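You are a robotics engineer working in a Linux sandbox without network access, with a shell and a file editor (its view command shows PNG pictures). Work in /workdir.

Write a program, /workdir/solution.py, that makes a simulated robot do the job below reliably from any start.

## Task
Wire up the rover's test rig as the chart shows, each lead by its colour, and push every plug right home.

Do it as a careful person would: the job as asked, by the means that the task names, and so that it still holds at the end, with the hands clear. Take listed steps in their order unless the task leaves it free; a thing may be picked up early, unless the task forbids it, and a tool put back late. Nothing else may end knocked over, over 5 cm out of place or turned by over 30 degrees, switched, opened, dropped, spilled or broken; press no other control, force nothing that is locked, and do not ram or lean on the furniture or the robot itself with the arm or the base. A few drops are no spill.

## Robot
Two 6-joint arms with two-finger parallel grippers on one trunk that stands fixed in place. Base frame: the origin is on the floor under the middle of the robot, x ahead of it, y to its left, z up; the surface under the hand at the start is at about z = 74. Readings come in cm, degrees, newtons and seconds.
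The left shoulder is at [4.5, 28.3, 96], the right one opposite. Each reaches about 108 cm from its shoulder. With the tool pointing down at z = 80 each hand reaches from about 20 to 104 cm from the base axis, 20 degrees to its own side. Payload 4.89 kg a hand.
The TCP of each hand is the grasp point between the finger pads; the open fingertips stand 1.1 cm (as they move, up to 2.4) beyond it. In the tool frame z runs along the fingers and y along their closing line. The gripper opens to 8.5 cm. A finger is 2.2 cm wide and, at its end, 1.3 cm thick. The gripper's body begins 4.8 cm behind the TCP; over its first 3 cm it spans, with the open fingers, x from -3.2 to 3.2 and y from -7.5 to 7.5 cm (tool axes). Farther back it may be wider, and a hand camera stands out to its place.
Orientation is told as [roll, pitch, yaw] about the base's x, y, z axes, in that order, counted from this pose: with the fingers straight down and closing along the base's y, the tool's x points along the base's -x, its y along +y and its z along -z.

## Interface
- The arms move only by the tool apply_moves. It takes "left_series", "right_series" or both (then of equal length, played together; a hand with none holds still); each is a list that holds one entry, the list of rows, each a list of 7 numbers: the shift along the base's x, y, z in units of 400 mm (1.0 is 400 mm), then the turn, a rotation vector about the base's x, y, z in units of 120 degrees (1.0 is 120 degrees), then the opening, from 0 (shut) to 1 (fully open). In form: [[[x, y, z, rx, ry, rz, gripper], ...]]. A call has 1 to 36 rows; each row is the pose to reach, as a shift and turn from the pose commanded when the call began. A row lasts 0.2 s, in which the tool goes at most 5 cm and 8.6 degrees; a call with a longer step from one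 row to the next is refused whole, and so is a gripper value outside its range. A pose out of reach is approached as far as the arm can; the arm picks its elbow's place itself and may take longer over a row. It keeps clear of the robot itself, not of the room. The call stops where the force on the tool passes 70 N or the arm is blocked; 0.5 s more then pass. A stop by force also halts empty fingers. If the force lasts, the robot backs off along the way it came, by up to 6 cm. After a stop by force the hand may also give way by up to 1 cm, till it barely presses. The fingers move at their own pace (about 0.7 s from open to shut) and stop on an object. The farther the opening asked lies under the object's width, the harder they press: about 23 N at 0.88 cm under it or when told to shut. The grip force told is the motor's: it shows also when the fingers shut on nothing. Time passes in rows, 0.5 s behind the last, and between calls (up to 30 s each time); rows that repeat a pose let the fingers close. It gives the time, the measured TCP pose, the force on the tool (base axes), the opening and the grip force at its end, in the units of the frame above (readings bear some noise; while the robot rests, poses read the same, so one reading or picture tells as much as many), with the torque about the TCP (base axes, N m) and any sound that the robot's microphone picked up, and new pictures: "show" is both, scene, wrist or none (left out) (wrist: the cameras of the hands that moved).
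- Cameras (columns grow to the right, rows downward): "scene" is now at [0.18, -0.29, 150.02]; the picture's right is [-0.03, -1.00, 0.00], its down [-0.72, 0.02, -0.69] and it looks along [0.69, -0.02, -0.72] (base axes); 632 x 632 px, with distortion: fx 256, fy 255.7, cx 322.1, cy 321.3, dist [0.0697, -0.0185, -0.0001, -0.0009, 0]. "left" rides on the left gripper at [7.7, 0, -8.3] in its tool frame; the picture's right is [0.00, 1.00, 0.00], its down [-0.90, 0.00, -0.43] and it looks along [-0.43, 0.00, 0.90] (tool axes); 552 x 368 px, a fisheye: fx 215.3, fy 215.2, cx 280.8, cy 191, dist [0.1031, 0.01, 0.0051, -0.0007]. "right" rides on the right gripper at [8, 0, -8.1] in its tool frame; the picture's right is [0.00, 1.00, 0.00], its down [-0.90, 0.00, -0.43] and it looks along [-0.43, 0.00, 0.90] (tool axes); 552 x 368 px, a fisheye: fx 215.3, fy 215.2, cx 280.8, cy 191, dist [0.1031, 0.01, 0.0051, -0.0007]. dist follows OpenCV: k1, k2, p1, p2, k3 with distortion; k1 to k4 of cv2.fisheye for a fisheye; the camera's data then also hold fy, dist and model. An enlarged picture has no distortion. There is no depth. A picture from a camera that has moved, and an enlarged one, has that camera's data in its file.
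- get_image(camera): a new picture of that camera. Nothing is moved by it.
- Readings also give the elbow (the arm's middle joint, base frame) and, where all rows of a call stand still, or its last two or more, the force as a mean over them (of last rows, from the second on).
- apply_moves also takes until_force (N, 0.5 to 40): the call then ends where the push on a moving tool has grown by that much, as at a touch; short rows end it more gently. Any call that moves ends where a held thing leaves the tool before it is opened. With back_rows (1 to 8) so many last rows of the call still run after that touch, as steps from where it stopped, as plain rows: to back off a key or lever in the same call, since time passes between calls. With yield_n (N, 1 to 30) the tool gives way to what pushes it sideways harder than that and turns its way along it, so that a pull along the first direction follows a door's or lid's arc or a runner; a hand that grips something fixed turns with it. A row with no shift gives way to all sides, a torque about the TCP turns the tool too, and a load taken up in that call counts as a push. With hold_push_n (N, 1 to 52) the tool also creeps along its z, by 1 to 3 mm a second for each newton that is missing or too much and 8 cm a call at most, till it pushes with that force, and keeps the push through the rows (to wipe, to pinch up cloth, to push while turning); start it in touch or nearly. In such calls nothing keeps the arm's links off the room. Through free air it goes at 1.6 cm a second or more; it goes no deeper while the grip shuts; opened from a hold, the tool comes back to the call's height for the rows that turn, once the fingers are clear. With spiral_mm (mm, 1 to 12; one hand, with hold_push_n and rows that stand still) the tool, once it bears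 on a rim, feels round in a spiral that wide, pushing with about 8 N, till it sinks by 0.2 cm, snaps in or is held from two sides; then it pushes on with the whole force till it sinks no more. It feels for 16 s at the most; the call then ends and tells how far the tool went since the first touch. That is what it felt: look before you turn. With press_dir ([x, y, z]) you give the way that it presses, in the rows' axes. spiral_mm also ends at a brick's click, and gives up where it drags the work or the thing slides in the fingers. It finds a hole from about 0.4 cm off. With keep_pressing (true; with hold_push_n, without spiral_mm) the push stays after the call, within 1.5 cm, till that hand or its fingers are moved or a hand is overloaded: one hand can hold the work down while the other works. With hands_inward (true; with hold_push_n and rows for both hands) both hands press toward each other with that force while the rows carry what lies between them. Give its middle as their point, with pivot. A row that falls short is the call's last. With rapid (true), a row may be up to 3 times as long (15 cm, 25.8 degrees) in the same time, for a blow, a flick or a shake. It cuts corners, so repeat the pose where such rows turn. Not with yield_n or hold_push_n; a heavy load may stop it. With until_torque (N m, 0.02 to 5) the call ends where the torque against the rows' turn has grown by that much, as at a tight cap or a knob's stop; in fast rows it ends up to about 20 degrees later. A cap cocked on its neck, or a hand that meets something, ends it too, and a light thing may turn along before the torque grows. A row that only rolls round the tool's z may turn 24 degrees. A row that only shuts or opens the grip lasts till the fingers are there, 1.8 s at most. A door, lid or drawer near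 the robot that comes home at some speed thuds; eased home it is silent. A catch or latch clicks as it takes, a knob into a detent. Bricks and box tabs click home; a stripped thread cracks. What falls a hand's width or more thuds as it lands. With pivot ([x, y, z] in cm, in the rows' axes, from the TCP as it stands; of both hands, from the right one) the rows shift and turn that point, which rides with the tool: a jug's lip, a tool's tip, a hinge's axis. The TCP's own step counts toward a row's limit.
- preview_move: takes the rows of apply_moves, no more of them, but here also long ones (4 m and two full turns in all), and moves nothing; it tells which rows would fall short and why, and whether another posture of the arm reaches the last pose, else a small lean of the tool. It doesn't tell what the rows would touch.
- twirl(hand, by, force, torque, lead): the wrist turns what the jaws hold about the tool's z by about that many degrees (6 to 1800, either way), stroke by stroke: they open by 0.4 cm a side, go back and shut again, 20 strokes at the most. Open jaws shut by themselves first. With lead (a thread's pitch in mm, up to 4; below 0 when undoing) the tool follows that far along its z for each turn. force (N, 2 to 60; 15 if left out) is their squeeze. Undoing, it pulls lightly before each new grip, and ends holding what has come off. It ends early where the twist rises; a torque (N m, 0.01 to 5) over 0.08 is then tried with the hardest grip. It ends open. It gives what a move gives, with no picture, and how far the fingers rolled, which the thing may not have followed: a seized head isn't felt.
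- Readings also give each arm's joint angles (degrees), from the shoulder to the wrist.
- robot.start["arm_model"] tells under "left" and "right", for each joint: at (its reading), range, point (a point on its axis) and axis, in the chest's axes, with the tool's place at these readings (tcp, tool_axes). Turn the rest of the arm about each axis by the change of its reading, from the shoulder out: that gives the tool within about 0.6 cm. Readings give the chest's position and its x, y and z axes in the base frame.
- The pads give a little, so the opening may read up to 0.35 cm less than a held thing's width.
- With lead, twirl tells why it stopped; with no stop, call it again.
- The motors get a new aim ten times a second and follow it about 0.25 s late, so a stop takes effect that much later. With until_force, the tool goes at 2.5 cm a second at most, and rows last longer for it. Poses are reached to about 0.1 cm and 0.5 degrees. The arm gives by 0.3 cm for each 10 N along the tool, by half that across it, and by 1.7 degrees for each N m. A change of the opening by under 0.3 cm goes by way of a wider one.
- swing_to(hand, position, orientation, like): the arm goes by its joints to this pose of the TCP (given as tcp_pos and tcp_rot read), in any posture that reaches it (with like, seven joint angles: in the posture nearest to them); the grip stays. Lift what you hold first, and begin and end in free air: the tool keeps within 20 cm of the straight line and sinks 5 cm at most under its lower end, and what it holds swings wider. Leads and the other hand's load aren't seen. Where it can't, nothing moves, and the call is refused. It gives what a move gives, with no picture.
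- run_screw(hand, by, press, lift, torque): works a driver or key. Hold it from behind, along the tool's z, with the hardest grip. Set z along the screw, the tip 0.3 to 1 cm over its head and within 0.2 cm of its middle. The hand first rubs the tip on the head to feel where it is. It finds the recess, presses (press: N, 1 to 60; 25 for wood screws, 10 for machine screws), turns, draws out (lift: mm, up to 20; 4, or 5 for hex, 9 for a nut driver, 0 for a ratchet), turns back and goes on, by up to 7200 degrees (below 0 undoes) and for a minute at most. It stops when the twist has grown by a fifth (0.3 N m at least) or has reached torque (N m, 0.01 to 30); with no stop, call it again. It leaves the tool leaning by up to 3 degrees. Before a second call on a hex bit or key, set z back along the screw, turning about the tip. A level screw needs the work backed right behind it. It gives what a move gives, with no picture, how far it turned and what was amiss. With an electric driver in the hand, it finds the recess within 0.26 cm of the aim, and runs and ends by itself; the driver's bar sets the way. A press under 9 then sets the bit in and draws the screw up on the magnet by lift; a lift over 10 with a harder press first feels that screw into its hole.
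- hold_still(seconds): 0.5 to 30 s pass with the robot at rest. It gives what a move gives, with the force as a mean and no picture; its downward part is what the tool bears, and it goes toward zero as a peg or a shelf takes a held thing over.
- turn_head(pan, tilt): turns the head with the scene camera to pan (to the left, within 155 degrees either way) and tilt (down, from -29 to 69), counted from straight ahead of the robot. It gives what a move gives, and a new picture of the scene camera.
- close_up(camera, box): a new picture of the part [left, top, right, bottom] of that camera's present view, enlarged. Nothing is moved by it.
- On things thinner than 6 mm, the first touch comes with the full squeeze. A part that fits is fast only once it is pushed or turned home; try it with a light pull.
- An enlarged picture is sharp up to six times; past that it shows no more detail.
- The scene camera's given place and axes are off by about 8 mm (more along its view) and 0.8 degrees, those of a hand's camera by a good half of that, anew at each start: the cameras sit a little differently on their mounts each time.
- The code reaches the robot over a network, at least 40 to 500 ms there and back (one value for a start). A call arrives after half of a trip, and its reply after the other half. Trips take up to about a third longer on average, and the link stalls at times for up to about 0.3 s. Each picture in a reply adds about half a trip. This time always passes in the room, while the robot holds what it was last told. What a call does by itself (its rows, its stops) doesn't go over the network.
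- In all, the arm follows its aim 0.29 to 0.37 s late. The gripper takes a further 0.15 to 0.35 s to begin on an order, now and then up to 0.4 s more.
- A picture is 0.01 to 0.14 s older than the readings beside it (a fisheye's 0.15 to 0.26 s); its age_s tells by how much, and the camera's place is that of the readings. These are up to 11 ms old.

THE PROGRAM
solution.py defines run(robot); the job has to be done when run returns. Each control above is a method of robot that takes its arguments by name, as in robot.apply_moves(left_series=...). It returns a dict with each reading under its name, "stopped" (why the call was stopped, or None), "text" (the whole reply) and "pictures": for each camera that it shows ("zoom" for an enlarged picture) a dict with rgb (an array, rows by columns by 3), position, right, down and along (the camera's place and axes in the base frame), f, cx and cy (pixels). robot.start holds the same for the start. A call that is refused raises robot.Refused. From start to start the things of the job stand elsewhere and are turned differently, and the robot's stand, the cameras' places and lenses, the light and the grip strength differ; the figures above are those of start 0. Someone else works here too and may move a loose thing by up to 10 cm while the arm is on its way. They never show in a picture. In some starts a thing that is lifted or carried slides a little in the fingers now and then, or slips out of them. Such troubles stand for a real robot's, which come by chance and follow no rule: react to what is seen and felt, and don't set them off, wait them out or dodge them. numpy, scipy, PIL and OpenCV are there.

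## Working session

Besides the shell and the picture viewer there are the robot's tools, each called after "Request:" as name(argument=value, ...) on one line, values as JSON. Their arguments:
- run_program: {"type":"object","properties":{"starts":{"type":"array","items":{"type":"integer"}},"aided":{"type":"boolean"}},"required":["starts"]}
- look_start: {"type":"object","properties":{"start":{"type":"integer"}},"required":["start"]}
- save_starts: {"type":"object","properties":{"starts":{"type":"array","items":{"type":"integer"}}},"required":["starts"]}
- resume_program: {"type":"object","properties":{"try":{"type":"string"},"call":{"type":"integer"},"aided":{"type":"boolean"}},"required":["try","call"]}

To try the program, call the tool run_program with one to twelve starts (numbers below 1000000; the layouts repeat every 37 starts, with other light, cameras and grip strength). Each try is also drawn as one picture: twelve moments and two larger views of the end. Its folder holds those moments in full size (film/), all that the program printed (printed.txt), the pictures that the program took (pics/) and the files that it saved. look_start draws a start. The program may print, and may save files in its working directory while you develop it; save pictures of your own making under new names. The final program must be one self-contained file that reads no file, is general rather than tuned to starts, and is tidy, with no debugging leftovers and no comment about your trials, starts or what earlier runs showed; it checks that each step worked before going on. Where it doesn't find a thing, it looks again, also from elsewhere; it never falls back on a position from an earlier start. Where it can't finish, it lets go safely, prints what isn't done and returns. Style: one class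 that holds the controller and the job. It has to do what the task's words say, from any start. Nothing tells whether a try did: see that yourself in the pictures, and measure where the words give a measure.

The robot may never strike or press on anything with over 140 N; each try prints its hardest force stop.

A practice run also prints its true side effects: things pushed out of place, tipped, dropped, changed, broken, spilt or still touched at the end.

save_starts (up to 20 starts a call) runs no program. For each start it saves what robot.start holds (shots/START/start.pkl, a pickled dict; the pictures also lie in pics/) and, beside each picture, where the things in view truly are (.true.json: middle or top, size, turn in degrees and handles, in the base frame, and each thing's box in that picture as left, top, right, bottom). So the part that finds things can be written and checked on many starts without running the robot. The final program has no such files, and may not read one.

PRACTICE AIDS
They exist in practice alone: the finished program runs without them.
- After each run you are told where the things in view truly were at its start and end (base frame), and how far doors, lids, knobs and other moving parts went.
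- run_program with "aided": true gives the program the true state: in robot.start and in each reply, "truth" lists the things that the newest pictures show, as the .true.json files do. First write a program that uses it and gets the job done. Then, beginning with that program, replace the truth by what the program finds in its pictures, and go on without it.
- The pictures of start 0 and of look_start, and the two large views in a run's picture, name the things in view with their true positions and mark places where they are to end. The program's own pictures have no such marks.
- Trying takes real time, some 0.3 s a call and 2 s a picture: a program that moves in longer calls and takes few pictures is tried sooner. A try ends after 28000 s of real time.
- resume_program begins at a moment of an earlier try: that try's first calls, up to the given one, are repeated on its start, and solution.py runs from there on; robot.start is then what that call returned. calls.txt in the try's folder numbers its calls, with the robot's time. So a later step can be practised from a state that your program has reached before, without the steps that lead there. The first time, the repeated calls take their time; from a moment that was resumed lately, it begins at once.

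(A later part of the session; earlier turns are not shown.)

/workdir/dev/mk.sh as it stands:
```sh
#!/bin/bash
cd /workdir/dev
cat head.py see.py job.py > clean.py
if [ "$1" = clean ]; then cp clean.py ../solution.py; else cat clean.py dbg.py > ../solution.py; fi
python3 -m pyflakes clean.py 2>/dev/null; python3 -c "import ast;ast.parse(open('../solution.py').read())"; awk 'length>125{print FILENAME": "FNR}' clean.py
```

Request:
run_program(starts=[5559,5596,5633,5670,5581,5618,5553,5560,5564,5567,5575,5571], aided=true)

```text
start 5559: the program ran to its end; ended at 1139 s after 428 calls; force stops 0; side effects: none; picture: runs/041_start5559/film.png
truly, at the start (base frame, cm): white lead middle [61.4, 18.9, 74.4]; white plug middle [73.9, 15.0, 74.6], turned -118.0 degrees; white plug middle [70.4, 10.4, 74.6], turned -117.0 degrees; blue lead middle [57.4, 23.4, 74.3]; blue plug middle [69.8, 26.8, 74.6], turned -87.0 degrees; blue plug middle [69.9, 21.8, 74.7], turned -85.0 degrees; yellow lead middle [66.7, -8.3, 74.3]; yellow plug middle [79.0, -4.4, 74.6], turned -85.0 degrees; yellow plug middle [79.5, -10.0, 74.6], turned -85.0 degrees; green lead middle [66.0, 4.2, 74.3]; green plug middle [78.2, 9.5, 74.6], turned -89.0 degrees; green plug middle [78.3, 3.9, 74.6], turned -89.0 degrees; red lead middle [57.2, -24.8, 74.3]; red plug middle [69.0, -19.8, 74.6], turned -80.0 degrees; red plug middle [70.0, -25.3, 74.6], turned -80.0 degrees
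truly, at the end (base frame, cm): white lead middle [71.3, 19.7, 75.3]; white plug middle [83.0, 29.0, 76.8], turned -90.0 degrees; white plug middle [82.9, 14.1, 76.8], turned -90.0 degrees; blue lead middle [70.8, 16.7, 75.5]; blue plug middle [82.9, 21.0, 76.8], turned -90.0 degrees; blue plug middle [82.9, 10.3, 76.8], turned -90.0 degrees; yellow lead middle [71.4, -2.4, 75.3]; yellow plug middle [83.2, 6.5, 76.8], turned -90.0 degrees; yellow plug middle [83.2, -8.0, 76.8], turned -90.0 degrees; green lead middle [71.5, -6.4, 75.2]; green plug middle [83.1, 2.7, 76.8], turned -90.0 degrees; green plug middle [83.1, -16.0, 76.8], turned -90.0 degrees; red lead middle [71.8, -12.5, 75.4]; red plug middle [83.0, -1.1, 76.8], turned -90.0 degrees; red plug middle [83.0, -24.0, 76.8], turned -90.0 degrees
stress False throw False
All ten plugs are home.
t=1138 ['CAM', 'CAM', 'CAM']

start 5596: the program ran to its end; ended at 964 s after 457 calls; force stops 0; side effects: none; picture: runs/041_start5596/film.png
truly, at the start (base frame, cm): white lead middle [61.4, 18.9, 74.4]; white plug middle [73.9, 15.0, 74.6], turned -118.0 degrees; white plug middle [70.4, 10.4, 74.6], turned -117.0 degrees; blue lead middle [57.4, 23.4, 74.3]; blue plug middle [69.8, 26.8, 74.6], turned -87.0 degrees; blue plug middle [69.9, 21.8, 74.7], turned -85.0 degrees; yellow lead middle [66.7, -8.3, 74.3]; yellow plug middle [79.0, -4.4, 74.6], turned -85.0 degrees; yellow plug middle [79.5, -10.0, 74.6], turned -85.0 degrees; green lead middle [66.0, 4.2, 74.3]; green plug middle [78.2, 9.5, 74.6], turned -89.0 degrees; green plug middle [78.3, 3.9, 74.6], turned -89.0 degrees; red lead middle [57.2, -24.8, 74.3]; red plug middle [69.0, -19.8, 74.6], turned -80.0 degrees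; red plug middle [70.0, -25.3, 74.6], turned -80.0 degrees
truly, at the end (base frame, cm): white lead middle [71.2, 19.9, 75.3]; white plug middle [82.9, 29.0, 76.8], turned -90.0 degrees; white plug middle [82.9, 14.1, 76.8], turned -90.0 degrees; blue lead middle [70.8, 16.8, 75.5]; blue plug middle [82.9, 21.0, 76.8], turned -90.0 degrees; blue plug middle [82.9, 10.3, 76.9], turned -90.0 degrees; yellow lead middle [71.3, -2.3, 75.3]; yellow plug middle [83.1, 6.5, 76.8], turned -90.0 degrees; yellow plug middle [83.1, -8.0, 76.8], turned -90.0 degrees; green lead middle [71.4, -6.0, 75.3]; green plug middle [83.1, 2.7, 76.8], turned -90.0 degrees; green plug middle [83.2, -16.0, 76.8], turned -90.0 degrees; red lead middle [71.8, -12.5, 75.4]; red plug middle [83.0, -1.1, 76.8], turned -90.0 degrees; red plug middle [83.0, -24.0, 76.8], turned -90.0 degrees
stress False throw False
All ten plugs are home.
t=964 ['GPS unit']

start 5633: the program ran to its end; ended at 1010 s after 459 calls; force stops 0; side effects: none; picture: runs/041_start5633/film.png
truly, at the start (base frame, cm): white lead middle [61.3, 18.9, 74.4]; white plug middle [73.9, 15.0, 74.6], turned -118.0 degrees; white plug middle [70.4, 10.5, 74.6], turned -117.0 degrees; blue lead middle [57.4, 23.4, 74.3]; blue plug middle [69.8, 26.8, 74.6], turned -87.0 degrees; blue plug middle [69.9, 21.9, 74.7], turned -85.0 degrees; yellow lead middle [66.7, -8.2, 74.3]; yellow plug middle [79.0, -4.3, 74.6], turned -85.0 degrees; yellow plug middle [79.5, -9.9, 74.6], turned -85.0 degrees; green lead middle [66.0, 4.2, 74.3]; green plug middle [78.2, 9.6, 74.6], turned -89.0 degrees; green plug middle [78.3, 4.0, 74.6], turned -89.0 degrees; red lead middle [57.2, -24.8, 74.3]; red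 plug middle [69.0, -19.8, 74.6], turned -80.0 degrees; red plug middle [70.0, -25.3, 74.6], turned -80.0 degrees
truly, at the end (base frame, cm): white lead middle [71.3, 19.7, 75.3]; white plug middle [82.9, 29.0, 76.8], turned -90.0 degrees; white plug middle [82.9, 14.1, 76.8], turned -90.0 degrees; blue lead middle [70.8, 16.6, 75.3]; blue plug middle [82.9, 21.1, 76.7], turned -90.0 degrees; blue plug middle [82.9, 10.3, 76.8], turned -90.0 degrees; yellow lead middle [71.3, -2.2, 75.3]; yellow plug middle [83.1, 6.5, 76.8], turned -90.0 degrees; yellow plug middle [83.2, -7.9, 76.8], turned -90.0 degrees; green lead middle [71.4, -5.9, 75.3]; green plug middle [83.1, 2.7, 76.8], turned -90.0 degrees; green plug middle [83.2, -15.9, 76.8], turned -90.0 degrees; red lead middle [71.9, -12.4, 75.4]; red plug middle [83.0, -1.1, 76.8], turned -90.0 degrees; red plug middle [83.0, -24.0, 76.8], turned -90.0 degrees
stress False throw False
All ten plugs are home.
t=1010 ['CAM', 'CAM', 'CAM']

start 5670: the program ran to its end; ended at 987 s after 445 calls; force stops 0; side effects: none; picture: runs/041_start5670/film.png
truly, at the start (base frame, cm): white lead middle [61.4, 18.9, 74.4]; white plug middle [73.9, 15.0, 74.6], turned -118.0 degrees; white plug middle [70.4, 10.4, 74.6], turned -117.0 degrees; blue lead middle [57.4, 23.4, 74.3]; blue plug middle [69.8, 26.8, 74.6], turned -87.0 degrees; blue plug middle [69.9, 21.8, 74.7], turned -85.0 degrees; yellow lead middle [66.7, -8.3, 74.3]; yellow plug middle [79.0, -4.4, 74.6], turned -85.0 degrees; yellow plug middle [79.5, -10.0, 74.6], turned -85.0 degrees; green lead middle [66.0, 4.2, 74.3]; green plug middle [78.2, 9.5, 74.6], turned -89.0 degrees; green plug middle [78.3, 3.9, 74.6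], turned -89.0 degrees; red lead middle [57.2, -24.8, 74.3]; red plug middle [69.0, -19.8, 74.6], turned -80.0 degrees; red plug middle [70.0, -25.3, 74.6], turned -80.0 degrees
truly, at the end (base frame, cm): white lead middle [71.3, 19.7, 75.3]; white plug middle [82.9, 29.0, 76.8], turned -90.0 degrees; white plug middle [83.0, 14.1, 76.8], turned -90.0 degrees; blue lead middle [70.8, 16.6, 75.4]; blue plug middle [83.0, 21.0, 76.8], turned -90.0 degrees; blue plug middle [83.0, 10.3, 76.8], turned -90.0 degrees; yellow lead middle [71.3, -2.3, 75.3]; yellow plug middle [83.1, 6.5, 76.8], turned -90.0 degrees; yellow plug middle [83.1, -8.0, 76.8], turned -90.0 degrees; green lead middle [71.4, -6.0, 75.3]; green plug middle [83.2, 2.7, 76.8], turned -90.0 degrees; green plug middle [83.1, -16.0, 76.8], turned -90.0 degrees; red lead middle [71.9, -12.4, 75.4]; red plug middle [83.0, -1.1, 76.8], turned -90.0 degrees; red plug middle [83.0, -24.0, 76.8], turned -90.0 degrees
stress False throw False
All ten plugs are home.
t=986 ['CAM', 'CAM', 'CAM']

start 5581: the program ran to its end; ended at 974 s after 451 calls; force stops 0; side effects: none; picture: runs/041_start5581/film.png
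truly, at the start (base frame, cm): white lead middle [66.7, 8.2, 74.4]; white plug middle [79.3, 10.0, 74.6], turned -93.0 degrees; white plug middle [78.8, 5.0, 74.6], turned -94.0 degrees; blue lead middle [70.1, 23.0, 74.3]; blue plug middle [82.7, 25.0, 74.6], turned -93.0 degrees; blue plug middle [82.3, 19.4, 74.6], turned -93.0 degrees; yellow lead middle [65.1, -10.6, 74.3]; yellow plug middle [77.8, -13.0, 74.6], turned -113.0 degrees; yellow plug middle [75.6, -18.1, 74.6], turned -113.0 degrees; green lead middle [67.2, 1.2, 74.4]; green plug middle [80.0, -0.4, 74.6], turned -109.0 degrees; green plug middle [78.1, -5.8, 74.6], turned -111.0 degrees; red lead middle [70.8, -34.4, 74.3]; red plug middle [81.5, -27.5, 74.6], turned -70.0 degrees; red plug middle [83.4, -32.7, 74.6], turned -70.0 degrees
truly, at the end (base frame, cm): white lead middle [80.8, 10.0, 75.8]; white plug middle [87.9, 24.0, 76.8], turned -90.0 degrees; white plug middle [87.9, 9.1, 76.8], turned -90.0 degrees; blue lead middle [75.7, 10.3, 75.4]; blue plug middle [87.9, 16.0, 76.8], turned -90.0 degrees; blue plug middle [87.9, 5.3, 76.8], turned -90.0 degrees; yellow lead middle [76.0, -5.9, 75.2]; yellow plug middle [88.1, 1.5, 76.8], turned -90.0 degrees; yellow plug middle [88.1, -13.0, 76.8], turned -90.0 degrees; green lead middle [77.3, -9.0, 75.2]; green plug middle [88.1, -2.3, 76.8], turned -90.0 degrees; green plug middle [88.1, -21.0, 76.8], turned -90.0 degrees; red lead middle [76.8, -17.4, 75.5]; red plug middle [88.0, -6.1, 76.8], turned -90.0 degrees; red plug middle [88.0, -29.0, 76.8], turned -90.0 degrees
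stress False throw False
All ten plugs are home.
t=974 ['DRIVE']

start 5618: the program ran to its end; ended at 1168 s after 528 calls; force stops 0; side effects: none; picture: runs/041_start5618/film.png
truly, at the start (base frame, cm): white lead middle [66.7, 8.2, 74.4]; white plug middle [79.3, 10.0, 74.6], turned -93.0 degrees; white plug middle [78.8, 5.0, 74.6], turned -94.0 degrees; blue lead middle [70.1, 23.0, 74.3]; blue plug middle [82.7, 25.0, 74.6], turned -93.0 degrees; blue plug middle [82.3, 19.4, 74.6], turned -93.0 degrees; yellow lead middle [65.1, -10.6, 74.3]; yellow plug middle [77.8, -13.0, 74.6], turned -113.0 degrees; yellow plug middle [75.6, -18.1, 74.6], turned -113.0 degrees; green lead middle [67.2, 1.2, 74.4]; green plug middle [80.0, -0.4, 74.6], turned -109.0 degrees; green plug middle [78.1, -5.8, 74.6], turned -111.0 degrees; red lead middle [70.8, -34.4, 74.3]; red plug middle [81.5, -27.5, 74.6], turned -70.0 degrees; red plug middle [83.4, -32.7, 74.6], turned -70.0 degrees
truly, at the end (base frame, cm): white lead middle [81.0, 10.4, 75.9]; white plug middle [87.9, 24.0, 76.8], turned -90.0 degrees; white plug middle [87.9, 9.1, 76.8], turned -90.0 degrees; blue lead middle [75.7, 10.4, 75.4]; blue plug middle [87.9, 16.0, 76.8], turned -90.0 degrees; blue plug middle [87.9, 5.3, 76.8], turned -90.0 degrees; yellow lead middle [76.0, -5.8, 75.2]; yellow plug middle [88.1, 1.5, 76.8], turned -90.0 degrees; yellow plug middle [88.1, -13.0, 76.8], turned -90.0 degrees; green lead middle [77.5, -8.8, 75.2]; green plug middle [88.1, -2.3, 76.8], turned -91.0 degrees; green plug middle [88.1, -21.0, 76.8], turned -90.0 degrees; red lead middle [76.8, -17.4, 75.5]; red plug middle [88.0, -6.1, 76.8], turned -90.0 degrees;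 red plug middle [88.0, -29.0, 76.8], turned -90.0 degrees
stress False throw False
All ten plugs are home.
t=1168 ['DRIVE', 'DRIVE', 'DRIVE', 'DRIVE', 'DRIVE', 'DRIVE', 'DRIVE']

start 5553: the program ran to its end; ended at 876 s after 358 calls; force stops 0; side effects: none; picture: runs/041_start5553/film.png
truly, at the start (base frame, cm): white lead middle [59.9, 9.5, 74.4]; white plug middle [72.3, 7.0, 74.6], turned -111.0 degrees; white plug middle [70.3, 1.9, 74.6], turned -113.0 degrees; blue lead middle [59.4, 17.3, 74.4]; blue plug middle [72.0, 19.6, 74.6], turned -91.0 degrees; blue plug middle [71.6, 14.2, 74.6], turned -95.0 degrees; yellow lead middle [55.3, -21.8, 74.3]; yellow plug middle [66.5, -15.0, 74.6], turned -75.0 degrees; yellow plug middle [68.0, -20.7, 74.7], turned -71.0 degrees; green lead middle [57.3, -3.2, 74.3]; green plug middle [70.2, -2.9, 74.6], turned -101.0 degrees; green plug middle [69.1, -8.4, 74.6], turned -101.0 degrees; red lead middle [60.5, -26.6, 74.4]; red plug middle [72.2, -31.9, 74.6], turned -121.0 degrees; red plug middle [68.7, -36.3, 74.6], turned -126.0 degrees
truly, at the end (base frame, cm): white lead middle [69.4, 6.9, 75.7]; white plug middle [77.9, 19.0, 76.8], turned -90.0 degrees; white plug middle [77.9, 4.1, 76.8], turned -90.0 degrees; blue lead middle [66.6, 6.9, 75.4]; blue plug middle [78.0, 11.0, 76.8], turned -90.0 degrees; blue plug middle [77.9, 0.3, 76.8], turned -90.0 degrees; yellow lead middle [66.8, -11.4, 75.4]; yellow plug middle [78.1, -3.5, 76.8], turned -90.0 degrees; yellow plug middle [78.1, -18.0, 76.8], turned -90.0 degrees; green lead middle [66.5, -15.3, 75.2]; green plug middle [78.1, -7.3, 76.8], turned -90.0 degrees; green plug middle [78.1, -26.0, 76.8], turned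 -90.0 degrees; red lead middle [67.0, -21.2, 75.9]; red plug middle [78.0, -11.1, 76.8], turned -90.0 degrees; red plug middle [78.0, -34.0, 76.8], turned -90.0 degrees
stress False throw False
All ten plugs are home.
t=875 []

start 5560: the program ran to its end; ended at 853 s after 397 calls; force stops 0; side effects: none; picture: runs/041_start5560/film.png
truly, at the start (base frame, cm): white lead middle [68.9, -4.4, 74.3]; white plug middle [79.8, 2.1, 74.6], turned -72.0 degrees; white plug middle [81.6, -3.2, 74.6], turned -72.0 degrees; blue lead middle [68.9, 17.5, 74.3]; blue plug middle [81.5, 19.2, 74.6], turned -95.0 degrees; blue plug middle [81.0, 13.7, 74.6], turned -95.0 degrees; yellow lead middle [60.9, -12.2, 74.3]; yellow plug middle [73.8, -13.2, 74.6], turned -107.0 degrees; yellow plug middle [72.1, -18.6, 74.7], turned -107.0 degrees; green lead middle [72.7, -18.5, 74.3]; green plug middle [85.2, -15.1, 74.6], turned -87.0 degrees; green plug middle [85.4, -20.7, 74.6], turned -87.0 degrees; red lead middle [59.8, -30.7, 74.2]; red plug middle [71.4, -25.3, 74.6], turned -77.0 degrees; red plug middle [72.6, -30.7, 74.6], turned -77.0 degrees
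truly, at the end (base frame, cm): white lead middle [76.1, 5.7, 75.2]; white plug middle [88.0, 14.0, 76.8], turned -90.0 degrees; white plug middle [87.9, -0.9, 76.8], turned -90.0 degrees; blue lead middle [75.7, 0.3, 75.3]; blue plug middle [87.9, 6.0, 76.8], turned -90.0 degrees; blue plug middle [87.9, -4.7, 76.8], turned -90.0 degrees; yellow lead middle [76.0, -15.4, 75.3]; yellow plug middle [88.1, -8.5, 76.8], turned -90.0 degrees; yellow plug middle [88.1, -23.0, 76.8], turned -90.0 degrees; green lead middle [76.3, -22.0, 75.4]; green plug middle [88.1, -12.3, 76.8], turned -90.0 degrees; green plug middle [88.1, -31.0, 76.8], turned -90.0 degrees; red lead middle [76.8, -27.4, 75.5]; red plug middle [88.0, -16.1, 76.8], turned -90.0 degrees; red plug middle [88.0, -39.0, 76.8], turned -90.0 degrees
stress False throw False
All ten plugs are home.
t=853 []

start 5564: the program ran to its end; ended at 902 s after 446 calls; force stops 0; side effects: none; picture: runs/041_start5564/film.png
truly, at the start (base frame, cm): white lead middle [64.7, 19.7, 74.3]; white plug middle [77.3, 21.7, 74.6], turned -94.0 degrees; white plug middle [76.9, 16.1, 74.6], turned -94.0 degrees; blue lead middle [66.5, 36.8, 74.3]; blue plug middle [78.6, 32.8, 74.6], turned -121.0 degrees; blue plug middle [75.7, 28.0, 74.6], turned -121.0 degrees; yellow lead middle [63.0, -7.1, 74.3]; yellow plug middle [74.2, -0.7, 74.6], turned -73.0 degrees; yellow plug middle [75.9, -6.0, 74.6], turned -73.0 degrees; green lead middle [68.4, 4.7, 74.3]; green plug middle [80.4, 9.5, 74.6], turned -81.0 degrees; green plug middle [81.3, 4.0, 74.6], turned -81.0 degrees; red lead middle [70.6, -23.6, 74.3]; red plug middle [81.8, -17.5, 74.6], turned -74.0 degrees; red plug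 middle [83.4, -22.8, 74.6], turned -74.0 degrees
truly, at the end (base frame, cm): white lead middle [76.4, 24.2, 75.2]; white plug middle [87.9, 34.0, 76.7], turned -90.0 degrees; white plug middle [87.9, 19.1, 76.8], turned -90.0 degrees; blue lead middle [75.8, 21.6, 75.5]; blue plug middle [87.9, 26.0, 76.8], turned -90.0 degrees; blue plug middle [87.9, 15.3, 76.8], turned -90.0 degrees; yellow lead middle [76.1, 3.3, 75.3]; yellow plug middle [88.1, 11.5, 76.8], turned -90.0 degrees; yellow plug middle [88.1, -3.0, 76.8], turned -90.0 degrees; green lead middle [76.6, 0.2, 75.3]; green plug middle [88.1, 7.7, 76.8], turned -90.0 degrees; green plug middle [88.1, -11.0, 76.8], turned -90.0 degrees; red lead middle [76.8, -7.4, 75.4]; red plug middle [88.0, 3.9, 76.8], turned -90.0 degrees; red plug middle [88.0, -19.0, 76.8], turned -90.0 degrees
stress False throw False
All ten plugs are home.
t=902 ['RADIO unit']

start 5567: the program ran to its end; ended at 1069 s after 476 calls; force stops 0; side effects: none; picture: runs/041_start5567/film.png
truly, at the start (base frame, cm): white lead middle [59.7, 13.1, 74.3]; white plug middle [71.1, 18.9, 74.6], turned -76.0 degrees; white plug middle [72.5, 13.5, 74.6], turned -76.0 degrees; blue lead middle [62.7, 33.1, 74.3]; blue plug middle [75.3, 34.7, 74.6], turned -96.0 degrees; blue plug middle [74.8, 29.1, 74.6], turned -96.0 degrees; yellow lead middle [56.1, -8.5, 74.4]; yellow plug middle [68.7, -5.6, 74.6], turned -87.0 degrees; yellow plug middle [68.7, -11.0, 74.7], turned -92.0 degrees; green lead middle [62.1, 0.0, 74.3]; green plug middle [72.5, 7.7, 74.6], turned -66.0 degrees; green plug middle [74.8, 2.6, 74.6], turned -66.0 degrees; red lead middle [60.8, -15.5, 74.4]; red plug middle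 [73.3, -15.5, 74.6], turned -100.0 degrees; red plug middle [72.5, -21.1, 74.6], turned -101.0 degrees
truly, at the end (base frame, cm): white lead middle [66.1, 20.1, 75.3]; white plug middle [77.9, 29.0, 76.8], turned -90.0 degrees; white plug middle [77.9, 14.1, 76.8], turned -90.0 degrees; blue lead middle [65.9, 17.0, 75.4]; blue plug middle [77.9, 21.0, 76.8], turned -90.0 degrees; blue plug middle [77.9, 10.3, 76.8], turned -90.0 degrees; yellow lead middle [67.0, -2.2, 75.6]; yellow plug middle [78.1, 6.5, 76.8], turned -90.0 degrees; yellow plug middle [78.1, -8.0, 76.8], turned -90.0 degrees; green lead middle [67.7, -4.1, 75.5]; green plug middle [78.1, 2.7, 76.8], turned -90.0 degrees; green plug middle [78.1, -16.0, 76.8], turned -90.0 degrees; red lead middle [66.9, -11.6, 75.9]; red plug middle [78.0, -1.1, 76.8], turned -90.0 degrees; red plug middle [78.0, -24.0, 76.8], turned -90.0 degrees
stress False throw False
All ten plugs are home.
t=1069 ['RADIO unit', 'RADIO unit', 'RADIO unit', 'POWER', 'POWER', 'POWER']

start 5575: the program ran to its end; ended at 938 s after 444 calls; force stops 0; side effects: none; picture: runs/041_start5575/film.png
truly, at the start (base frame, cm): white lead middle [60.4, 15.2, 74.3]; white plug middle [73.1, 16.4, 74.6], turned -97.0 degrees; white plug middle [72.4, 10.8, 74.6], turned -97.0 degrees; blue lead middle [51.2, 22.3, 74.3]; blue plug middle [63.2, 26.6, 74.6], turned -83.0 degrees; blue plug middle [63.9, 21.0, 74.6], turned -83.0 degrees; yellow lead middle [54.0, -10.1, 74.4]; yellow plug middle [66.5, -6.8, 74.6], turned -88.0 degrees; yellow plug middle [66.7, -12.4, 74.6], turned -88.0 degrees; green lead middle [62.8, -6.2, 74.3]; green plug middle [75.3, -2.7, 74.6], turned -87.0 degrees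; green plug middle [75.6, -8.3, 74.6], turned -87.0 degrees; red lead middle [58.9, -26.1, 74.3]; red plug middle [70.6, -21.1, 74.6], turned -80.0 degrees; red plug middle [71.6, -26.6, 74.6], turned -80.0 degrees
truly, at the end (base frame, cm): white lead middle [66.2, 19.6, 75.3]; white plug middle [77.9, 29.0, 76.8], turned -89.0 degrees; white plug middle [77.9, 14.1, 76.8], turned -90.0 degrees; blue lead middle [65.8, 16.6, 75.4]; blue plug middle [77.9, 21.0, 76.8], turned -90.0 degrees; blue plug middle [77.9, 10.3, 76.8], turned -90.0 degrees; yellow lead middle [66.0, -0.4, 75.3]; yellow plug middle [78.1, 6.5, 76.8], turned -90.0 degrees; yellow plug middle [78.1, -8.0, 76.8], turned -90.0 degrees; green lead middle [66.3, -6.8, 75.3]; green plug middle [78.1, 2.7, 76.8], turned -90.0 degrees; green plug middle [78.1, -16.0, 76.8], turned -90.0 degrees; red lead middle [66.8, -12.5, 75.5]; red plug middle [78.0, -1.1, 76.8], turned -90.0 degrees; red plug middle [78.0, -24.0, 76.9], turned -90.0 degrees
stress False throw False
All ten plugs are home.
t=937 ['RADIO unit']

start 5571: the program ran to its end; ended at 970 s after 403 calls; force stops 0; side effects: none; picture: runs/041_start5571/film.png
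truly, at the start (base frame, cm): white lead middle [61.9, -2.5, 74.3]; white plug middle [73.1, 3.4, 74.6], turned -75.0 degrees; white plug middle [74.6, -2.0, 74.6], turned -75.0 degrees; blue lead middle [58.9, 10.2, 74.3]; blue plug middle [71.0, 14.3, 74.6], turned -84.0 degrees; blue plug middle [71.6, 8.8, 74.6], turned -84.0 degrees; yellow lead middle [59.4, -25.4, 74.4]; yellow plug middle [70.2, -17.9, 74.6], turned -70.0 degrees; yellow plug middle [72.5, -24.7, 74.6], turned -73.0 degrees; green lead middle [65.6, -18.8, 74.3]; green plug middle [77.6, -14.2, 74.6], turned -80.0 degrees; green plug middle [78.5, -19.7, 74.6], turned -80.0 degrees; red lead middle [56.5, -40.1, 74.3]; red plug middle [67.5, -33.6, 74.6], turned -72.0 degrees; red plug middle [69.2, -38.9, 74.6], turned -72.0 degrees
truly, at the end (base frame, cm): white lead middle [71.2, 4.7, 75.3]; white plug middle [82.9, 14.0, 76.8], turned -90.0 degrees; white plug middle [82.9, -0.9, 76.8], turned -90.0 degrees; blue lead middle [70.8, 1.6, 75.4]; blue plug middle [82.9, 6.0, 76.8], turned -90.0 degrees; blue plug middle [82.9, -4.7, 76.8], turned -90.0 degrees; yellow lead middle [71.0, -15.4, 75.2]; yellow plug middle [83.1, -8.5, 76.8], turned -90.0 degrees; yellow plug middle [83.1, -23.0, 76.8], turned -90.0 degrees; green lead middle [71.3, -21.8, 75.3]; green plug middle [83.1, -12.3, 76.8], turned -90.0 degrees; green plug middle [83.1, -31.0, 76.8], turned -90.0 degrees; red lead middle [71.9, -27.6, 75.4]; red plug middle [83.0, -16.1, 76.8], turned -90.0 degrees; red plug middle [83.0, -39.0, 76.8], turned -90.0 degrees
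stress False throw False
All ten plugs are home.
t=969 []
```

```bash
cd /workdir/dev; ./mk.sh clean; wc -l ../solution.py; diff clean.py ../solution.py && echo same; ls ../runs | tail -15
```

```text
1258 ../solution.py
same
040_start4545
040_start4582
040_start4619
041_start5553
041_start5559
041_start5560
041_start5564
041_start5567
041_start5571
041_start5575
041_start5581
041_start5596
041_start5618
041_start5633
041_start5670
```

```bash
cd /workdir; sed -n 1,420p solution.py
```

```text
"""Wires up the rover's test rig: finds the rig and the plugs with the cameras and pushes each plug home."""
from itertools import combinations, permutations

import cv2
import numpy as np
from scipy.ndimage import percentile_filter
from scipy.optimize import least_squares
from scipy.spatial.transform import Rotation

# Lengths are in cm, angles in degrees, forces in N. The work is planned in the rig's frame: its origin lies on the
# table under the controller's middle socket, x points into the rig's face, y to the left and z up.
TABLE_Z = 74.0
SOCKET_Z = 2.9
SOCKETS = {'GPS unit': 22.5, 'CAMERA unit': 14.5, 'GPS': 7.6, 'CAM': 3.8, 'RADIO': 0.0, 'DRIVE': -3.8, 'POWER': -7.6,
           'RADIO unit': -14.5, 'DRIVER unit': -22.5, '12 V unit': -30.5}
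CHART = {'white': ('GPS unit', 'GPS'), 'blue': ('CAMERA unit', 'CAM'), 'yellow': ('RADIO', 'RADIO unit'),
         'green': ('DRIVE', 'DRIVER unit'), 'red': ('POWER', '12 V unit')}
LEAD = {socket: colour for colour, pair in CHART.items() for socket in pair}
PARTNER = {one: other for pair in CHART.values() for one, other in (pair, pair[::-1])}
PAINT = {'red': (0, 18, 0.49), 'yellow': (52, 16, 0.57), 'green': (136, 35, 0.4), 'blue': (223, 20, 0.44)}
MOUTH = {'white': (1.3, 0.55), 'blue': (1.3, 0.55), 'yellow': (1.3, 0.9), 'green': (1.3, 0.9), 'red': (0.68, 0.68)}
TIP = {'white': 0.9, 'blue': 0.9, 'yellow': 1.3, 'green': 1.3, 'red': 1.0}
BODY = np.array([1.5, 0.9, 0.65])  # half the size of a plug's body
CABLE = 41.0  # from one plug's strain relief to the other's
REACH = 90.3  # of a wrist from its arm's first axis, with the hand low over the table
WRIST = 24.2  # from the TCP back to the wrist
OPEN = 2.6  # the opening that goes round a plug and fits between two seated ones
GRIPS = [(along, across, twist) for along in (-0.12, -0.5, -0.9)  # where, on a plug, and how turned the fingers may be
         for across, twist in ((0, 0), (0.2, 0), (-0.2, 0), (0, 10), (0, -10))]
VIEWPOINTS = ((2, 0, -30, 0, 22), (2, 0, -20, -30, 19), (2, 22, -15, 0, 19),  # along the rig, roll, pitch, yaw, distance
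              (8, 0, -38, 0, 18), (12, 0, -5, 0, 18), (18, -22, -20, 25, 20))
SIDE = {'left': 1, 'right': -1}
AHEAD, LEFT, UP = np.eye(3)
DOWNWARD = np.diag([-1.0, 1.0, -1.0])
CORNERS = np.array([[x, y, z] for x in (-1, 1) for y in (-1, 1) for z in (-1, 1)], float)


def turn(roll=0.0, pitch=0.0, yaw=0.0):
    return Rotation.from_euler('xyz', [roll, pitch, yaw], degrees=True).as_matrix()


def ramp(value, low, high):
    return np.clip((value - low) / (high - low), 0, 1)


def points(x, y, z):
    return np.stack(np.broadcast_arrays(x, y, z), -1).astype(float)


def mouth(socket):
    return np.array([0.0, SOCKETS[socket], SOCKET_Z])


def seat(socket):
    """Where the middle of a plug's body is when the plug is home."""
    return mouth(socket) - BODY[0] * AHEAD


def tool_axes(yaw=0.0, lean=0.0):
    """A hand's axes with the fingers down, turned by a yaw and with their tips leaning ahead."""
    return turn(pitch=-lean, yaw=yaw) @ DOWNWARD


def tips_at(place, axes, height):
    """Where the TCP is when the fingers point through a place and their tips are so high above the table."""
    tcp = height - 2.38 * axes[2, 2] + 1.1 * abs(axes[2, 0])
    return place + axes[:, 2] * (tcp - place[2]) / axes[2, 2]


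def heading(axes):
    return np.degrees(np.arctan2(-axes[0, 1], axes[1, 1]))


def facing(yaw, most=150):
    """The yaw of a hand that grasps a thing lying at this yaw: from behind, unless it would have to turn too far."""
    return yaw if abs(yaw) <= most else yaw - np.copysign(180, yaw)


def project(view, places):
    """The pixels at which points appear in a view."""
    local = (np.asarray(places, float) - view['position']) @ view['axes'].T
    depth = np.maximum(local[..., 2], 1e-3)
    x, y = local[..., 0] / depth, local[..., 1] / depth
    k = view.get('dist')
    if k is not None:
        r = np.hypot(x, y) + 1e-9
        if view.get('model') == 'fisheye':
            a = np.arctan(r)
            gain = a * (1 + k[0] * a**2 + k[1] * a**4 + k[2] * a**6 + k[3] * a**8) / r
        else:
            r = np.minimum(r, 2.0)
            gain = 1 + k[0] * r**2 + k[1] * r**4 + k[4] * r**6
        x, y = x * gain, y * gain
    return np.stack([x * view['f'] + view['cx'], y * view.get('fy', view['f']) + view['cy']], -1)


def sample(image, pixels):
    pixels = np.asarray(pixels, np.float32)
    return cv2.remap(image, pixels[..., 0], pixels[..., 1], cv2.INTER_LINEAR, borderMode=cv2.BORDER_REPLICATE)


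def inside(view, pixels, margin=0):
    size = np.array(view['rgb'].shape[1::-1])
    return ((pixels >= margin) & (pixels <= size - 1 - margin)).all(-1)


def remount(view, error):
    """The view with its camera shifted and turned in its own axes."""
    return dict(view, position=view['position'] + error[:3] @ view['axes'],
                axes=Rotation.from_rotvec(error[3:], degrees=True).as_matrix() @ view['axes'])


def from_rig(view, rig):
    """A base-frame view told in the frame of a rig at (x, y, z, yaw)."""
    axes = turn(yaw=rig[3])
    return dict(view, position=(view['position'] - rig[:3]) @ axes, axes=view['axes'] @ axes)


def peak(score):
    """Row and column of a map's highest value, to a fraction of a cell; None if it lies on the rim."""
    i, j = np.unravel_index(np.argmax(score), score.shape)
    if not (0 < i < score.shape[0] - 1 and 0 < j < score.shape[1] - 1):
        return None
    lines = np.array([score[i - 1:i + 2, j], score[i, j - 1:j + 2]])
    return [i, j] + 0.5 * (lines[:, 0] - lines[:, 2]) / np.minimum(lines @ [1, -2, 1], -1e-9)


def hsv(rgb, grey):
    """Hue, saturation and brightness in a light in which the table, of the given colour, is neutral and 1 bright."""
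    return cv2.split(cv2.cvtColor(((rgb + 2.0) / grey).astype(np.float32), cv2.COLOR_RGB2HSV))


def paint(hue, saturation, value, colour):
    """How surely each pixel shows a coloured lead."""
    middle, spread, half = PAINT[colour]
    return (ramp(abs((hue - middle + 180) % 360 - 180), spread, 0.65 * spread)
            * ramp(saturation, half - 0.16, half + 0.16) * ramp(value, 0.12, 0.25)).astype(np.float32)


def disc(radius):
    return cv2.getStructuringElement(cv2.MORPH_ELLIPSE, (2 * int(radius + 0.5) + 1,) * 2)


def plan_view(view, low, high, cell):
    """The table between two corners as seen from above, with maps of each lead and of its cable alone."""
    low = np.asarray(low, float)
    grid = points(np.arange(low[0], high[0], cell)[:, None], np.arange(low[1], high[1], cell), BODY[2])
    pixels = project(view, np.minimum(grid, [-0.8, np.inf, np.inf]))
    rgb = sample(view['rgb'], pixels)
    seen = np.pad((inside(view, pixels) & (grid[..., 0] < -0.8))[1:-1, 1:-1], 1)
    bare = seen & (rgb.min(-1) > 0.5 * rgb.max(-1))
    grey = np.median(rgb[bare] if bare.any() else rgb[0], axis=0) + 2.0
    hue, saturation, value = hsv(rgb, grey)
    tint = {colour: paint(hue, saturation, value, colour) * seen for colour in PAINT}
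    table = cv2.resize(np.where((saturation < 0.25) & (value > 0.5), value, 1).astype(np.float32), None,
                       fx=cell / 0.25, fy=cell / 0.25, interpolation=cv2.INTER_AREA)
    level = np.maximum(percentile_filter(table, 55, 25), cv2.morphologyEx(table, cv2.MORPH_OPEN, disc(6)))
    pale = ramp(saturation, 0.28, 0.16) * seen
    bright = value / cv2.resize(level, value.shape[::-1])
    tint['white'] = (pale * ramp(bright, 1.05, 1.25)).astype(np.float32)
    thin = lambda image: cv2.morphologyEx(image, cv2.MORPH_TOPHAT, disc(0.4 / cell))
    cable = {colour: thin(tint[colour]) for colour in PAINT}
    cable['white'] = (pale * ramp(bright, 0.95, 1.1) * ramp(thin(bright), 0.12, 0.28)).astype(np.float32)
    return dict(tint=tint, cable=cable, seen=seen, grid=grid, low=low, cell=cell, grey=grey, eye=view['position'])


def cell_of(plan, places):
    """Row and column at which points show in a plan view."""
    rays = np.asarray(places, float) - plan['eye']
    flat = plan['eye'] + rays * (BODY[2] - plan['eye'][2]) / rays[..., 2:]
    return (flat[..., :2] - plan['low']) / plan['cell']


def read(plan, image, places):
    """What one of a plan view's maps holds at these points."""
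    cells = cell_of(plan, places)[..., ::-1]
    return sample(image.astype(np.float32), cells.reshape(-1, cells.shape[-2], 2)).reshape(cells.shape[:-1])


def zone(along, across, height, step=0.1):
    """Points that fill a level rectangle."""
    return points(np.arange(along[0], along[1] + 0.01, step)[:, None], np.arange(across[0], across[1] + 0.01, step),
                  height).reshape(-1, 3)


def put(shape, place, yaw):
    """Points turned by a yaw and set over a place on the table."""
    return shape @ turn(yaw=yaw).T + np.asarray(place) * [1, 1, 0]


def plug_masks(plan, place, yaw, origin, size):
    """Where a level plug's body, strain relief, first piece of cable and top show in a part of a plan view."""
    angles = np.arange(12) * np.pi / 6
    ring = lambda x, r, z=0.0: points(x, r * np.cos(angles), z + r * np.sin(angles))
    body = np.vstack([CORNERS * (BODY - 0.1 * (1 - axis)) for axis in np.eye(3)])
    parts = (body, np.vstack([ring(-1.5, 0.42), ring(-2.5, 0.3)]), np.vstack([ring(-2.5, 0.19), ring(-3.6, 0.19, -0.1)]),
             body[body[:, 2] > 0])
    masks = np.zeros((4, *size), np.uint8)
    for mask, part in zip(masks, parts):
        corners = cell_of(plan, put(part + place[2] * UP, place, yaw)) - origin
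        cv2.fillConvexPoly(mask, cv2.convexHull(np.int32(np.round(corners[:, ::-1] * 16))), 1, shift=4)
    return masks


def match_plug(plan, tint, colour, near, reach, yaws):
    """The lying plug that best explains a colour's map near a place."""
    cell = plan['cell']
    pad, span = int(4.2 / cell), int(reach / cell)
    middle = cell_of(plan, near)
    patch = cv2.getRectSubPix(tint, (2 * (pad + span) + 1,) * 2, tuple(middle[::-1]))
    best = dict(score=-np.inf)
    for yaw in yaws:
        masks = plug_masks(plan, near, yaw, middle - pad, (2 * pad + 1,) * 2)
        body, whole = masks[3 if colour == 'white' else 0], masks.max(0)  # white sides are as dull as the table
        tail, ring = whole - masks[0], cv2.dilate(masks[:2].max(0), disc(0.4 / cell)) * (1 - whole)
        kernel = 0.75 * body / body.sum() + 0.25 * tail / max(tail.sum(), 1) - 0.7 * ring / ring.sum()
        score = cv2.matchTemplate(patch, kernel.astype(np.float32), cv2.TM_CCORR)
        if score.max() > best['score']:
            top = np.array(np.unravel_index(np.argmax(score), score.shape))
            best = dict(score=float(score.max()), colour=colour, yaw=(yaw + 180.0) % 360 - 180,
                        place=near + points(*(top - span) * cell, 0))
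    return best


def foreign(plan, colour):
    """Where a plan view shows leads of any other colour."""
    return np.max([tint for other, tint in plan['tint'].items() if other != colour], axis=0)


def find_plugs(plan, colour, seated):
    """The plugs of one colour in a plan view, but for those in the given sockets, the surest first."""
    tint, tried, found = plan['tint'][colour], np.ones(plan['seen'].shape, np.uint8), []
    for socket in seated.intersection(CHART[colour]):
        tint = tint * (1 - cv2.dilate(plug_masks(plan, seat(socket), 0, 0, tint.shape)[:2].max(0), disc(0.2 / plan['cell'])))
    hidden = cv2.dilate(foreign(plan, colour), disc(0.12 / plan['cell']))
    tint = np.maximum(tint, np.minimum(cv2.morphologyEx(tint, cv2.MORPH_CLOSE, disc(0.6 / plan['cell'])), 0.8 * hidden))
    while len(found) < 2 and np.count_nonzero(tried == 0) * plan['cell']**2 < 25:
        blobs = cv2.blur(tint, (int(1.7 / plan['cell']) | 1,) * 2) * tried
        i, j = np.unravel_index(np.argmax(blobs), blobs.shape)
        if blobs[i, j] < 0.4:
            break
        cv2.circle(tried, (int(j), int(i)), int(1.1 / plan['cell']), 0, -1)
        plug = match_plug(plan, tint, colour, plan['grid'][i, j], 1.3, range(0, 360, 12))
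        plug = match_plug(plan, tint, colour, plug['place'], 0.4, plug['yaw'] + np.arange(-9, 10, 3))
        if plug['score'] > 0.42:
            found.append(plug)
            tint *= 1 - plug_masks(plan, plug['place'], plug['yaw'], 0, tint.shape).max(0)
    return sorted(found, key=lambda plug: -plug['score'])


def plug_edges():
    """Points on a plug's outline as seen from behind and above: core point, direction, outward side and radius."""
    r = 0.13
    x, y, z = BODY - r
    edges = [[x, v, z, *LEFT, 1, 0, 1, r] for v in np.linspace(-0.7, 0.7, 12)]
    for side in (-1, 1):
        edges += [[u, side * y, z, *AHEAD, 0, side, 0, r] for u in np.linspace(-1.3, 1.3, 7)]
        edges += [[-x, side * y, w, *UP, 0, side, 0, r] for w in np.linspace(-0.45, 0.45, 4)]
        edges += [[-x, side * v, -z, *LEFT, -1, 0, -1, r] for v in np.linspace(0.5, 0.75, 5)]
        edges += [[-1.5 - u, 0, 0, *AHEAD, 0, side, 0, 0.42 - 0.12 * u] for u in np.linspace(0.45, 0.95, 5)]
        edges += [[-2.5, side * v, -np.sqrt(0.09 - v * v), *LEFT, -1, 0, -1, 0] for v in (0.23, 0.25)]
    return np.array(edges, float)


def edge_image(view, colour, grey):
    """Each pixel's brightness and how surely it has a lead's colour."""
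    rgb = cv2.GaussianBlur(view['rgb'].astype(np.float32), (0, 0), 1.0)
    hue, saturation, value = hsv(rgb, grey)
    own = ramp(saturation, 0.45, 0.25) if colour == 'white' else paint(hue, saturation, value, colour)
    return np.dstack([np.log(rgb @ [0.3, 0.55, 0.15] + 4), own]).astype(np.float32)


def outline_fit(view, image, colour, places, axes):
    """For many poses of a plug, how much of its outline lies on edges of the picture."""
    edges = plug_edges()
    core, along, outward = (edges[:, k:k + 3] @ axes.transpose(0, 2, 1) for k in (0, 3, 6))
    core = core + places[:, None]
    normal = np.cross(along, core - view['position'])
    normal *= (np.sign((normal * outward).sum(-1)) / np.linalg.norm(normal, axis=-1))[..., None]
    rim = project(view, core + normal * edges[:, 9:])
    slope = project(view, core + normal * (edges[:, 9:] + 0.1)) - rim
    deep, within, without, far = (sample(image, rim + share * slope) for share in (-1, -0.25, 0.25, 1))
    step = np.tanh(abs(within - without)[..., 0] / 0.16)
    contrast = step if colour == 'white' else (deep - far)[..., 1]
    return (deep[..., 1] * (0.6 * step + 0.4 * contrast)).mean(1)


def fit_plug(view, colour, grey, place, axes, spread, pivot=0.0):
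    """Refine a plug's pose on a picture. spread tells how far it may be off: along its own axes, then about them,
    turning round a pivot so far ahead of its middle."""
    image = edge_image(view, colour, grey)
    random = np.random.default_rng(0)
    free = np.array(spread) > 0
    count = 60 * 2**free.sum()
    pool = np.vstack([np.zeros(6), random.normal(size=(5 * count, 6)) * random.uniform(0.15, 1.2, (5 * count, 1))])
    for scale in (0.3, 0.2, 0.12, 0.07, 0.04, 0.02, 0):
        change = pool * spread
        turned = axes @ Rotation.from_rotvec(change[:, 3:], degrees=True).as_matrix()
        places = place + change[:, :3] @ axes.T + pivot * (axes[:, 0] - turned[:, :, 0])
        fit = outline_fit(view, image, colour, places, turned)
        order = np.argsort(0.03 * np.log1p(4 * (pool[:, free]**2).sum(1)) - fit)
        best = pool[order[:1 + int(0.1 * count * scale)]]
        pool = np.vstack([best, best[random.integers(len(best), size=count)] + scale * random.normal(size=(count, 6))])
    return dict(place=places[order[0]], axes=turned[order[0]], change=change[order[0]], fit=float(fit[order[0]]))


def socket_response(view, socket, reach, cell):
    """How well a socket's outline fits at each place of the face around the expected one."""
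    half = np.array(MOUTH[LEAD[socket]]) / 2
    pad, span = int(0.85 / cell), int(reach / cell)
    u, v = np.meshgrid(*[np.arange(-pad, pad + 1) * cell] * 2)
    depth = np.hypot(u, v) - half[0] if half[0] == half[1] else np.maximum(abs(u) - half[0], abs(v) - half[1])
    kernel = depth * np.exp(-0.5 * (depth / max(0.04, 1.2 * cell))**2)
    kernel /= np.where(kernel > 0, kernel[kernel > 0].sum(), -kernel[kernel < 0].sum())
    steps = np.arange(-pad - span, pad + span + 1) * cell
    pixels = project(view, mouth(socket) + points(0, steps, steps[:, None]))
    face = np.log(sample(view['rgb'], pixels).astype(np.float32) @ np.float32([0.3, 0.55, 0.15]) + 8)
    return cv2.matchTemplate(face, kernel.astype(np.float32), cv2.TM_CCORR)


def find_socket(view, socket, reach, least=0.25):
    """Where a view shows an empty socket's middle, or None."""
    cell = 0.02
    score = socket_response(view, socket, reach, cell)
    top = peak(score)
    if top is None or score.max() < least:
        return None
    up, along = (top - len(score) // 2) * cell
    return mouth(socket) + [0, along, up]


def looks_filled(view, grey, socket):
    """Whether something of its lead's colour hides a socket's mouth in a view from above."""
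    opening = mouth(socket) + points(0, np.linspace(-0.4, 0.4, 9), np.linspace(-0.2, 0.3, 6)[:, None])
    hue, saturation, value = hsv(sample(view['rgb'], project(view, opening)), grey)
    own = (saturation < 0.35) & (value > 0.7) if LEAD[socket] == 'white' else paint(hue, saturation, value, LEAD[socket])
    return own.mean() > 0.8


def find_sockets(view, reach, least):
    """The pixels of the sockets in a view whose camera may be off by so much."""
    shown = [socket for socket in SOCKETS if inside(view, project(view, mouth(socket)), 25)]
    if not shown:
        return {}
    middle = np.mean([mouth(socket) for socket in shown], axis=0)
    cell, best = 0.06, (0.0, view)
    for yaw in np.arange(-4.5, 4.6, 1.5) if reach > 1.5 else [0]:
        for depth in np.arange(-reach, reach + 0.1, 0.4):
            moved = from_rig(view, np.r_[middle - turn(yaw=yaw) @ middle - depth * AHEAD, yaw])
            score = cv2.blur(sum(np.clip(cv2.dilate(socket_response(moved, socket, reach, cell), np.ones((3, 3))), 0, 0.6)
                                 for socket in shown), (3, 3))
            if score.max() > best[0]:
                up, along = (np.array(np.unravel_index(np.argmax(score), score.shape)) - len(score) // 2) * cell
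                best = (score.max(), dict(moved, position=moved['position'] - [0, along, up]))
    found = {socket: find_socket(best[1], socket, 0.3, least) for socket in shown}
    return {socket: project(best[1], place) for socket, place in found.items() if place is not None}


def spot_rig(view):
    """The rig's rough pose (x, y, z, yaw) from its orange controller and azure camera unit, or None."""
    cell, best = 0.5, (1.5, None)

    def mean(image, x0, x1, y0, y1):
        blurred = cv2.blur(image.astype(np.float32), (int((y1 - y0) / cell), int((x1 - x0) / cell)))
        return np.roll(blurred, (-round((x0 + x1) / 2 / cell), -round((y0 + y1) / 2 / cell)), (0, 1))

    for yaw in range(-24, 25, 3):
        grid = points(np.arange(50, 125, cell)[:, None], np.arange(-60, 60, cell), TABLE_Z) @ turn(yaw=yaw).T
        r, g, b = np.moveaxis(sample(view['rgb'], project(view, grid)).astype(np.float32) + 6, -1, 0)
        orange = ramp(np.log(r / b), 0.6, 1.0) * (r > 1.25 * g) * (g > 1.15 * b)
        azure = ramp(np.log(b / r), 0.1, 0.35)
        score = (mean(orange, 0, 2, -10, 10) + mean(orange, 0, 7, -10, 10) - mean(orange, -2, 0, -10, 10)
                 - mean(orange, 0, 4, -13, -10) - mean(orange, 0, 4, 10, 13) + mean(azure, 0, 5, 11.5, 17.5))
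        if score.max() > best[0]:
            best = (score.max(), np.r_[grid[np.unravel_index(np.argmax(score), score.shape)], yaw])
    return best[1]


def around(plan, plug, maps):
    """Maps of the leads in a plan view, with a loose plug itself taken out."""
    body = cv2.dilate(plug_masks(plan, plug['place'], plug['yaw'], 0, plan['seen'].shape).max(0), disc(0.2 / plan['cell']))
    return {colour: image * (1 - body) if colour == plug['colour'] else image for colour, image in plan[maps].items()}


def cables_at(plan, plug):
    """For each lead, how many cm of its cable lie on a plug, and how many where the fingers come down."""
    area = lambda image, shape: read(plan, image, put(shape, plug['place'], plug['yaw'])).sum() * 0.01 / 0.38
    top, side = zone((-1.3, 1.3), (-0.7, 0.7), 1.35), zone((-1.4, 3.6), (1.1, 3.2), 1.2)
    return {colour: np.array([area(cable, top), area(cable, side) + area(cable, side * [1, -1, 1])])
            for colour, cable in around(plan, plug, 'cable').items()}


def under_cable(view, grey, plug):
    """Whether a close view shows a cable on a plug. A white one in the fingers' shade only shows as a lack of colour."""
    plan = plan_view(view, plug['place'][:2] - 6, plug['place'][:2] + 6, 0.06)
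    top = put(zone((-1.3, 1.3), (-0.7, 0.7), 1.35), plug['place'], plug['yaw'])
    _, saturation, _ = hsv(sample(view['rgb'], project(view, top[None])), grey)
    pale = plug['colour'] != 'white' and (saturation < 0.28).mean() > 0.14
    return pale or max(lengths[0] for lengths in cables_at(plan, plug).values()) > 0.8


def way_in(plan, plug, solids):
    """The nearest place, in a plug's own axes, where shut fingers can come down to its top without meeting a lead."""
    leads = [*around(plan, plug, 'cable').values(), *(around(plan, plug, 'tint')[colour] for colour in PAINT)]
    offsets = zone((-1.5, 2.5), (-3, 3), 0, 0.25)
    fingers = put(offsets[:, None] + zone((-1.4, 1.4), (-1.6, 1.6), 1.7), plug['place'], plug['yaw'])
    cost = (read(plan, np.max(leads, axis=0), fingers).mean(1) + 0.008 * np.linalg.norm(offsets, axis=1)
            + 0.008 * np.maximum(-offsets[:, 0], 0))
    cost += [slack(place, plug['yaw'], 0, solids) < 0 for place in put(offsets, plug['place'], plug['yaw'])]
    return offsets[np.argmin(cost)]


def trace_cable(plan, plug, length):
    """Points half a cm apart along a plug's cable, each with the yaw that leads back to the plug."""
    own, hidden = plan['tint'][plug['colour']], foreign(plan, plug['colour'])
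    image = np.maximum(cv2.blur(own, (int(0.3 / plan['cell']) | 1,) * 2), 0.4 * hidden)
    tail = points(-2.5, 0, plug['place'][2])
    courses = [(-swing / 180, [(put(tail, plug['place'], plug['yaw'] + swing), plug['yaw'] + swing)]) for swing in (0, 180)]
    bends = np.arange(-18, 19, 3)
    for height in np.maximum(tail[2] * (1 - np.arange(0.5, length + 0.1, 0.5) / 7), 0.2):
```

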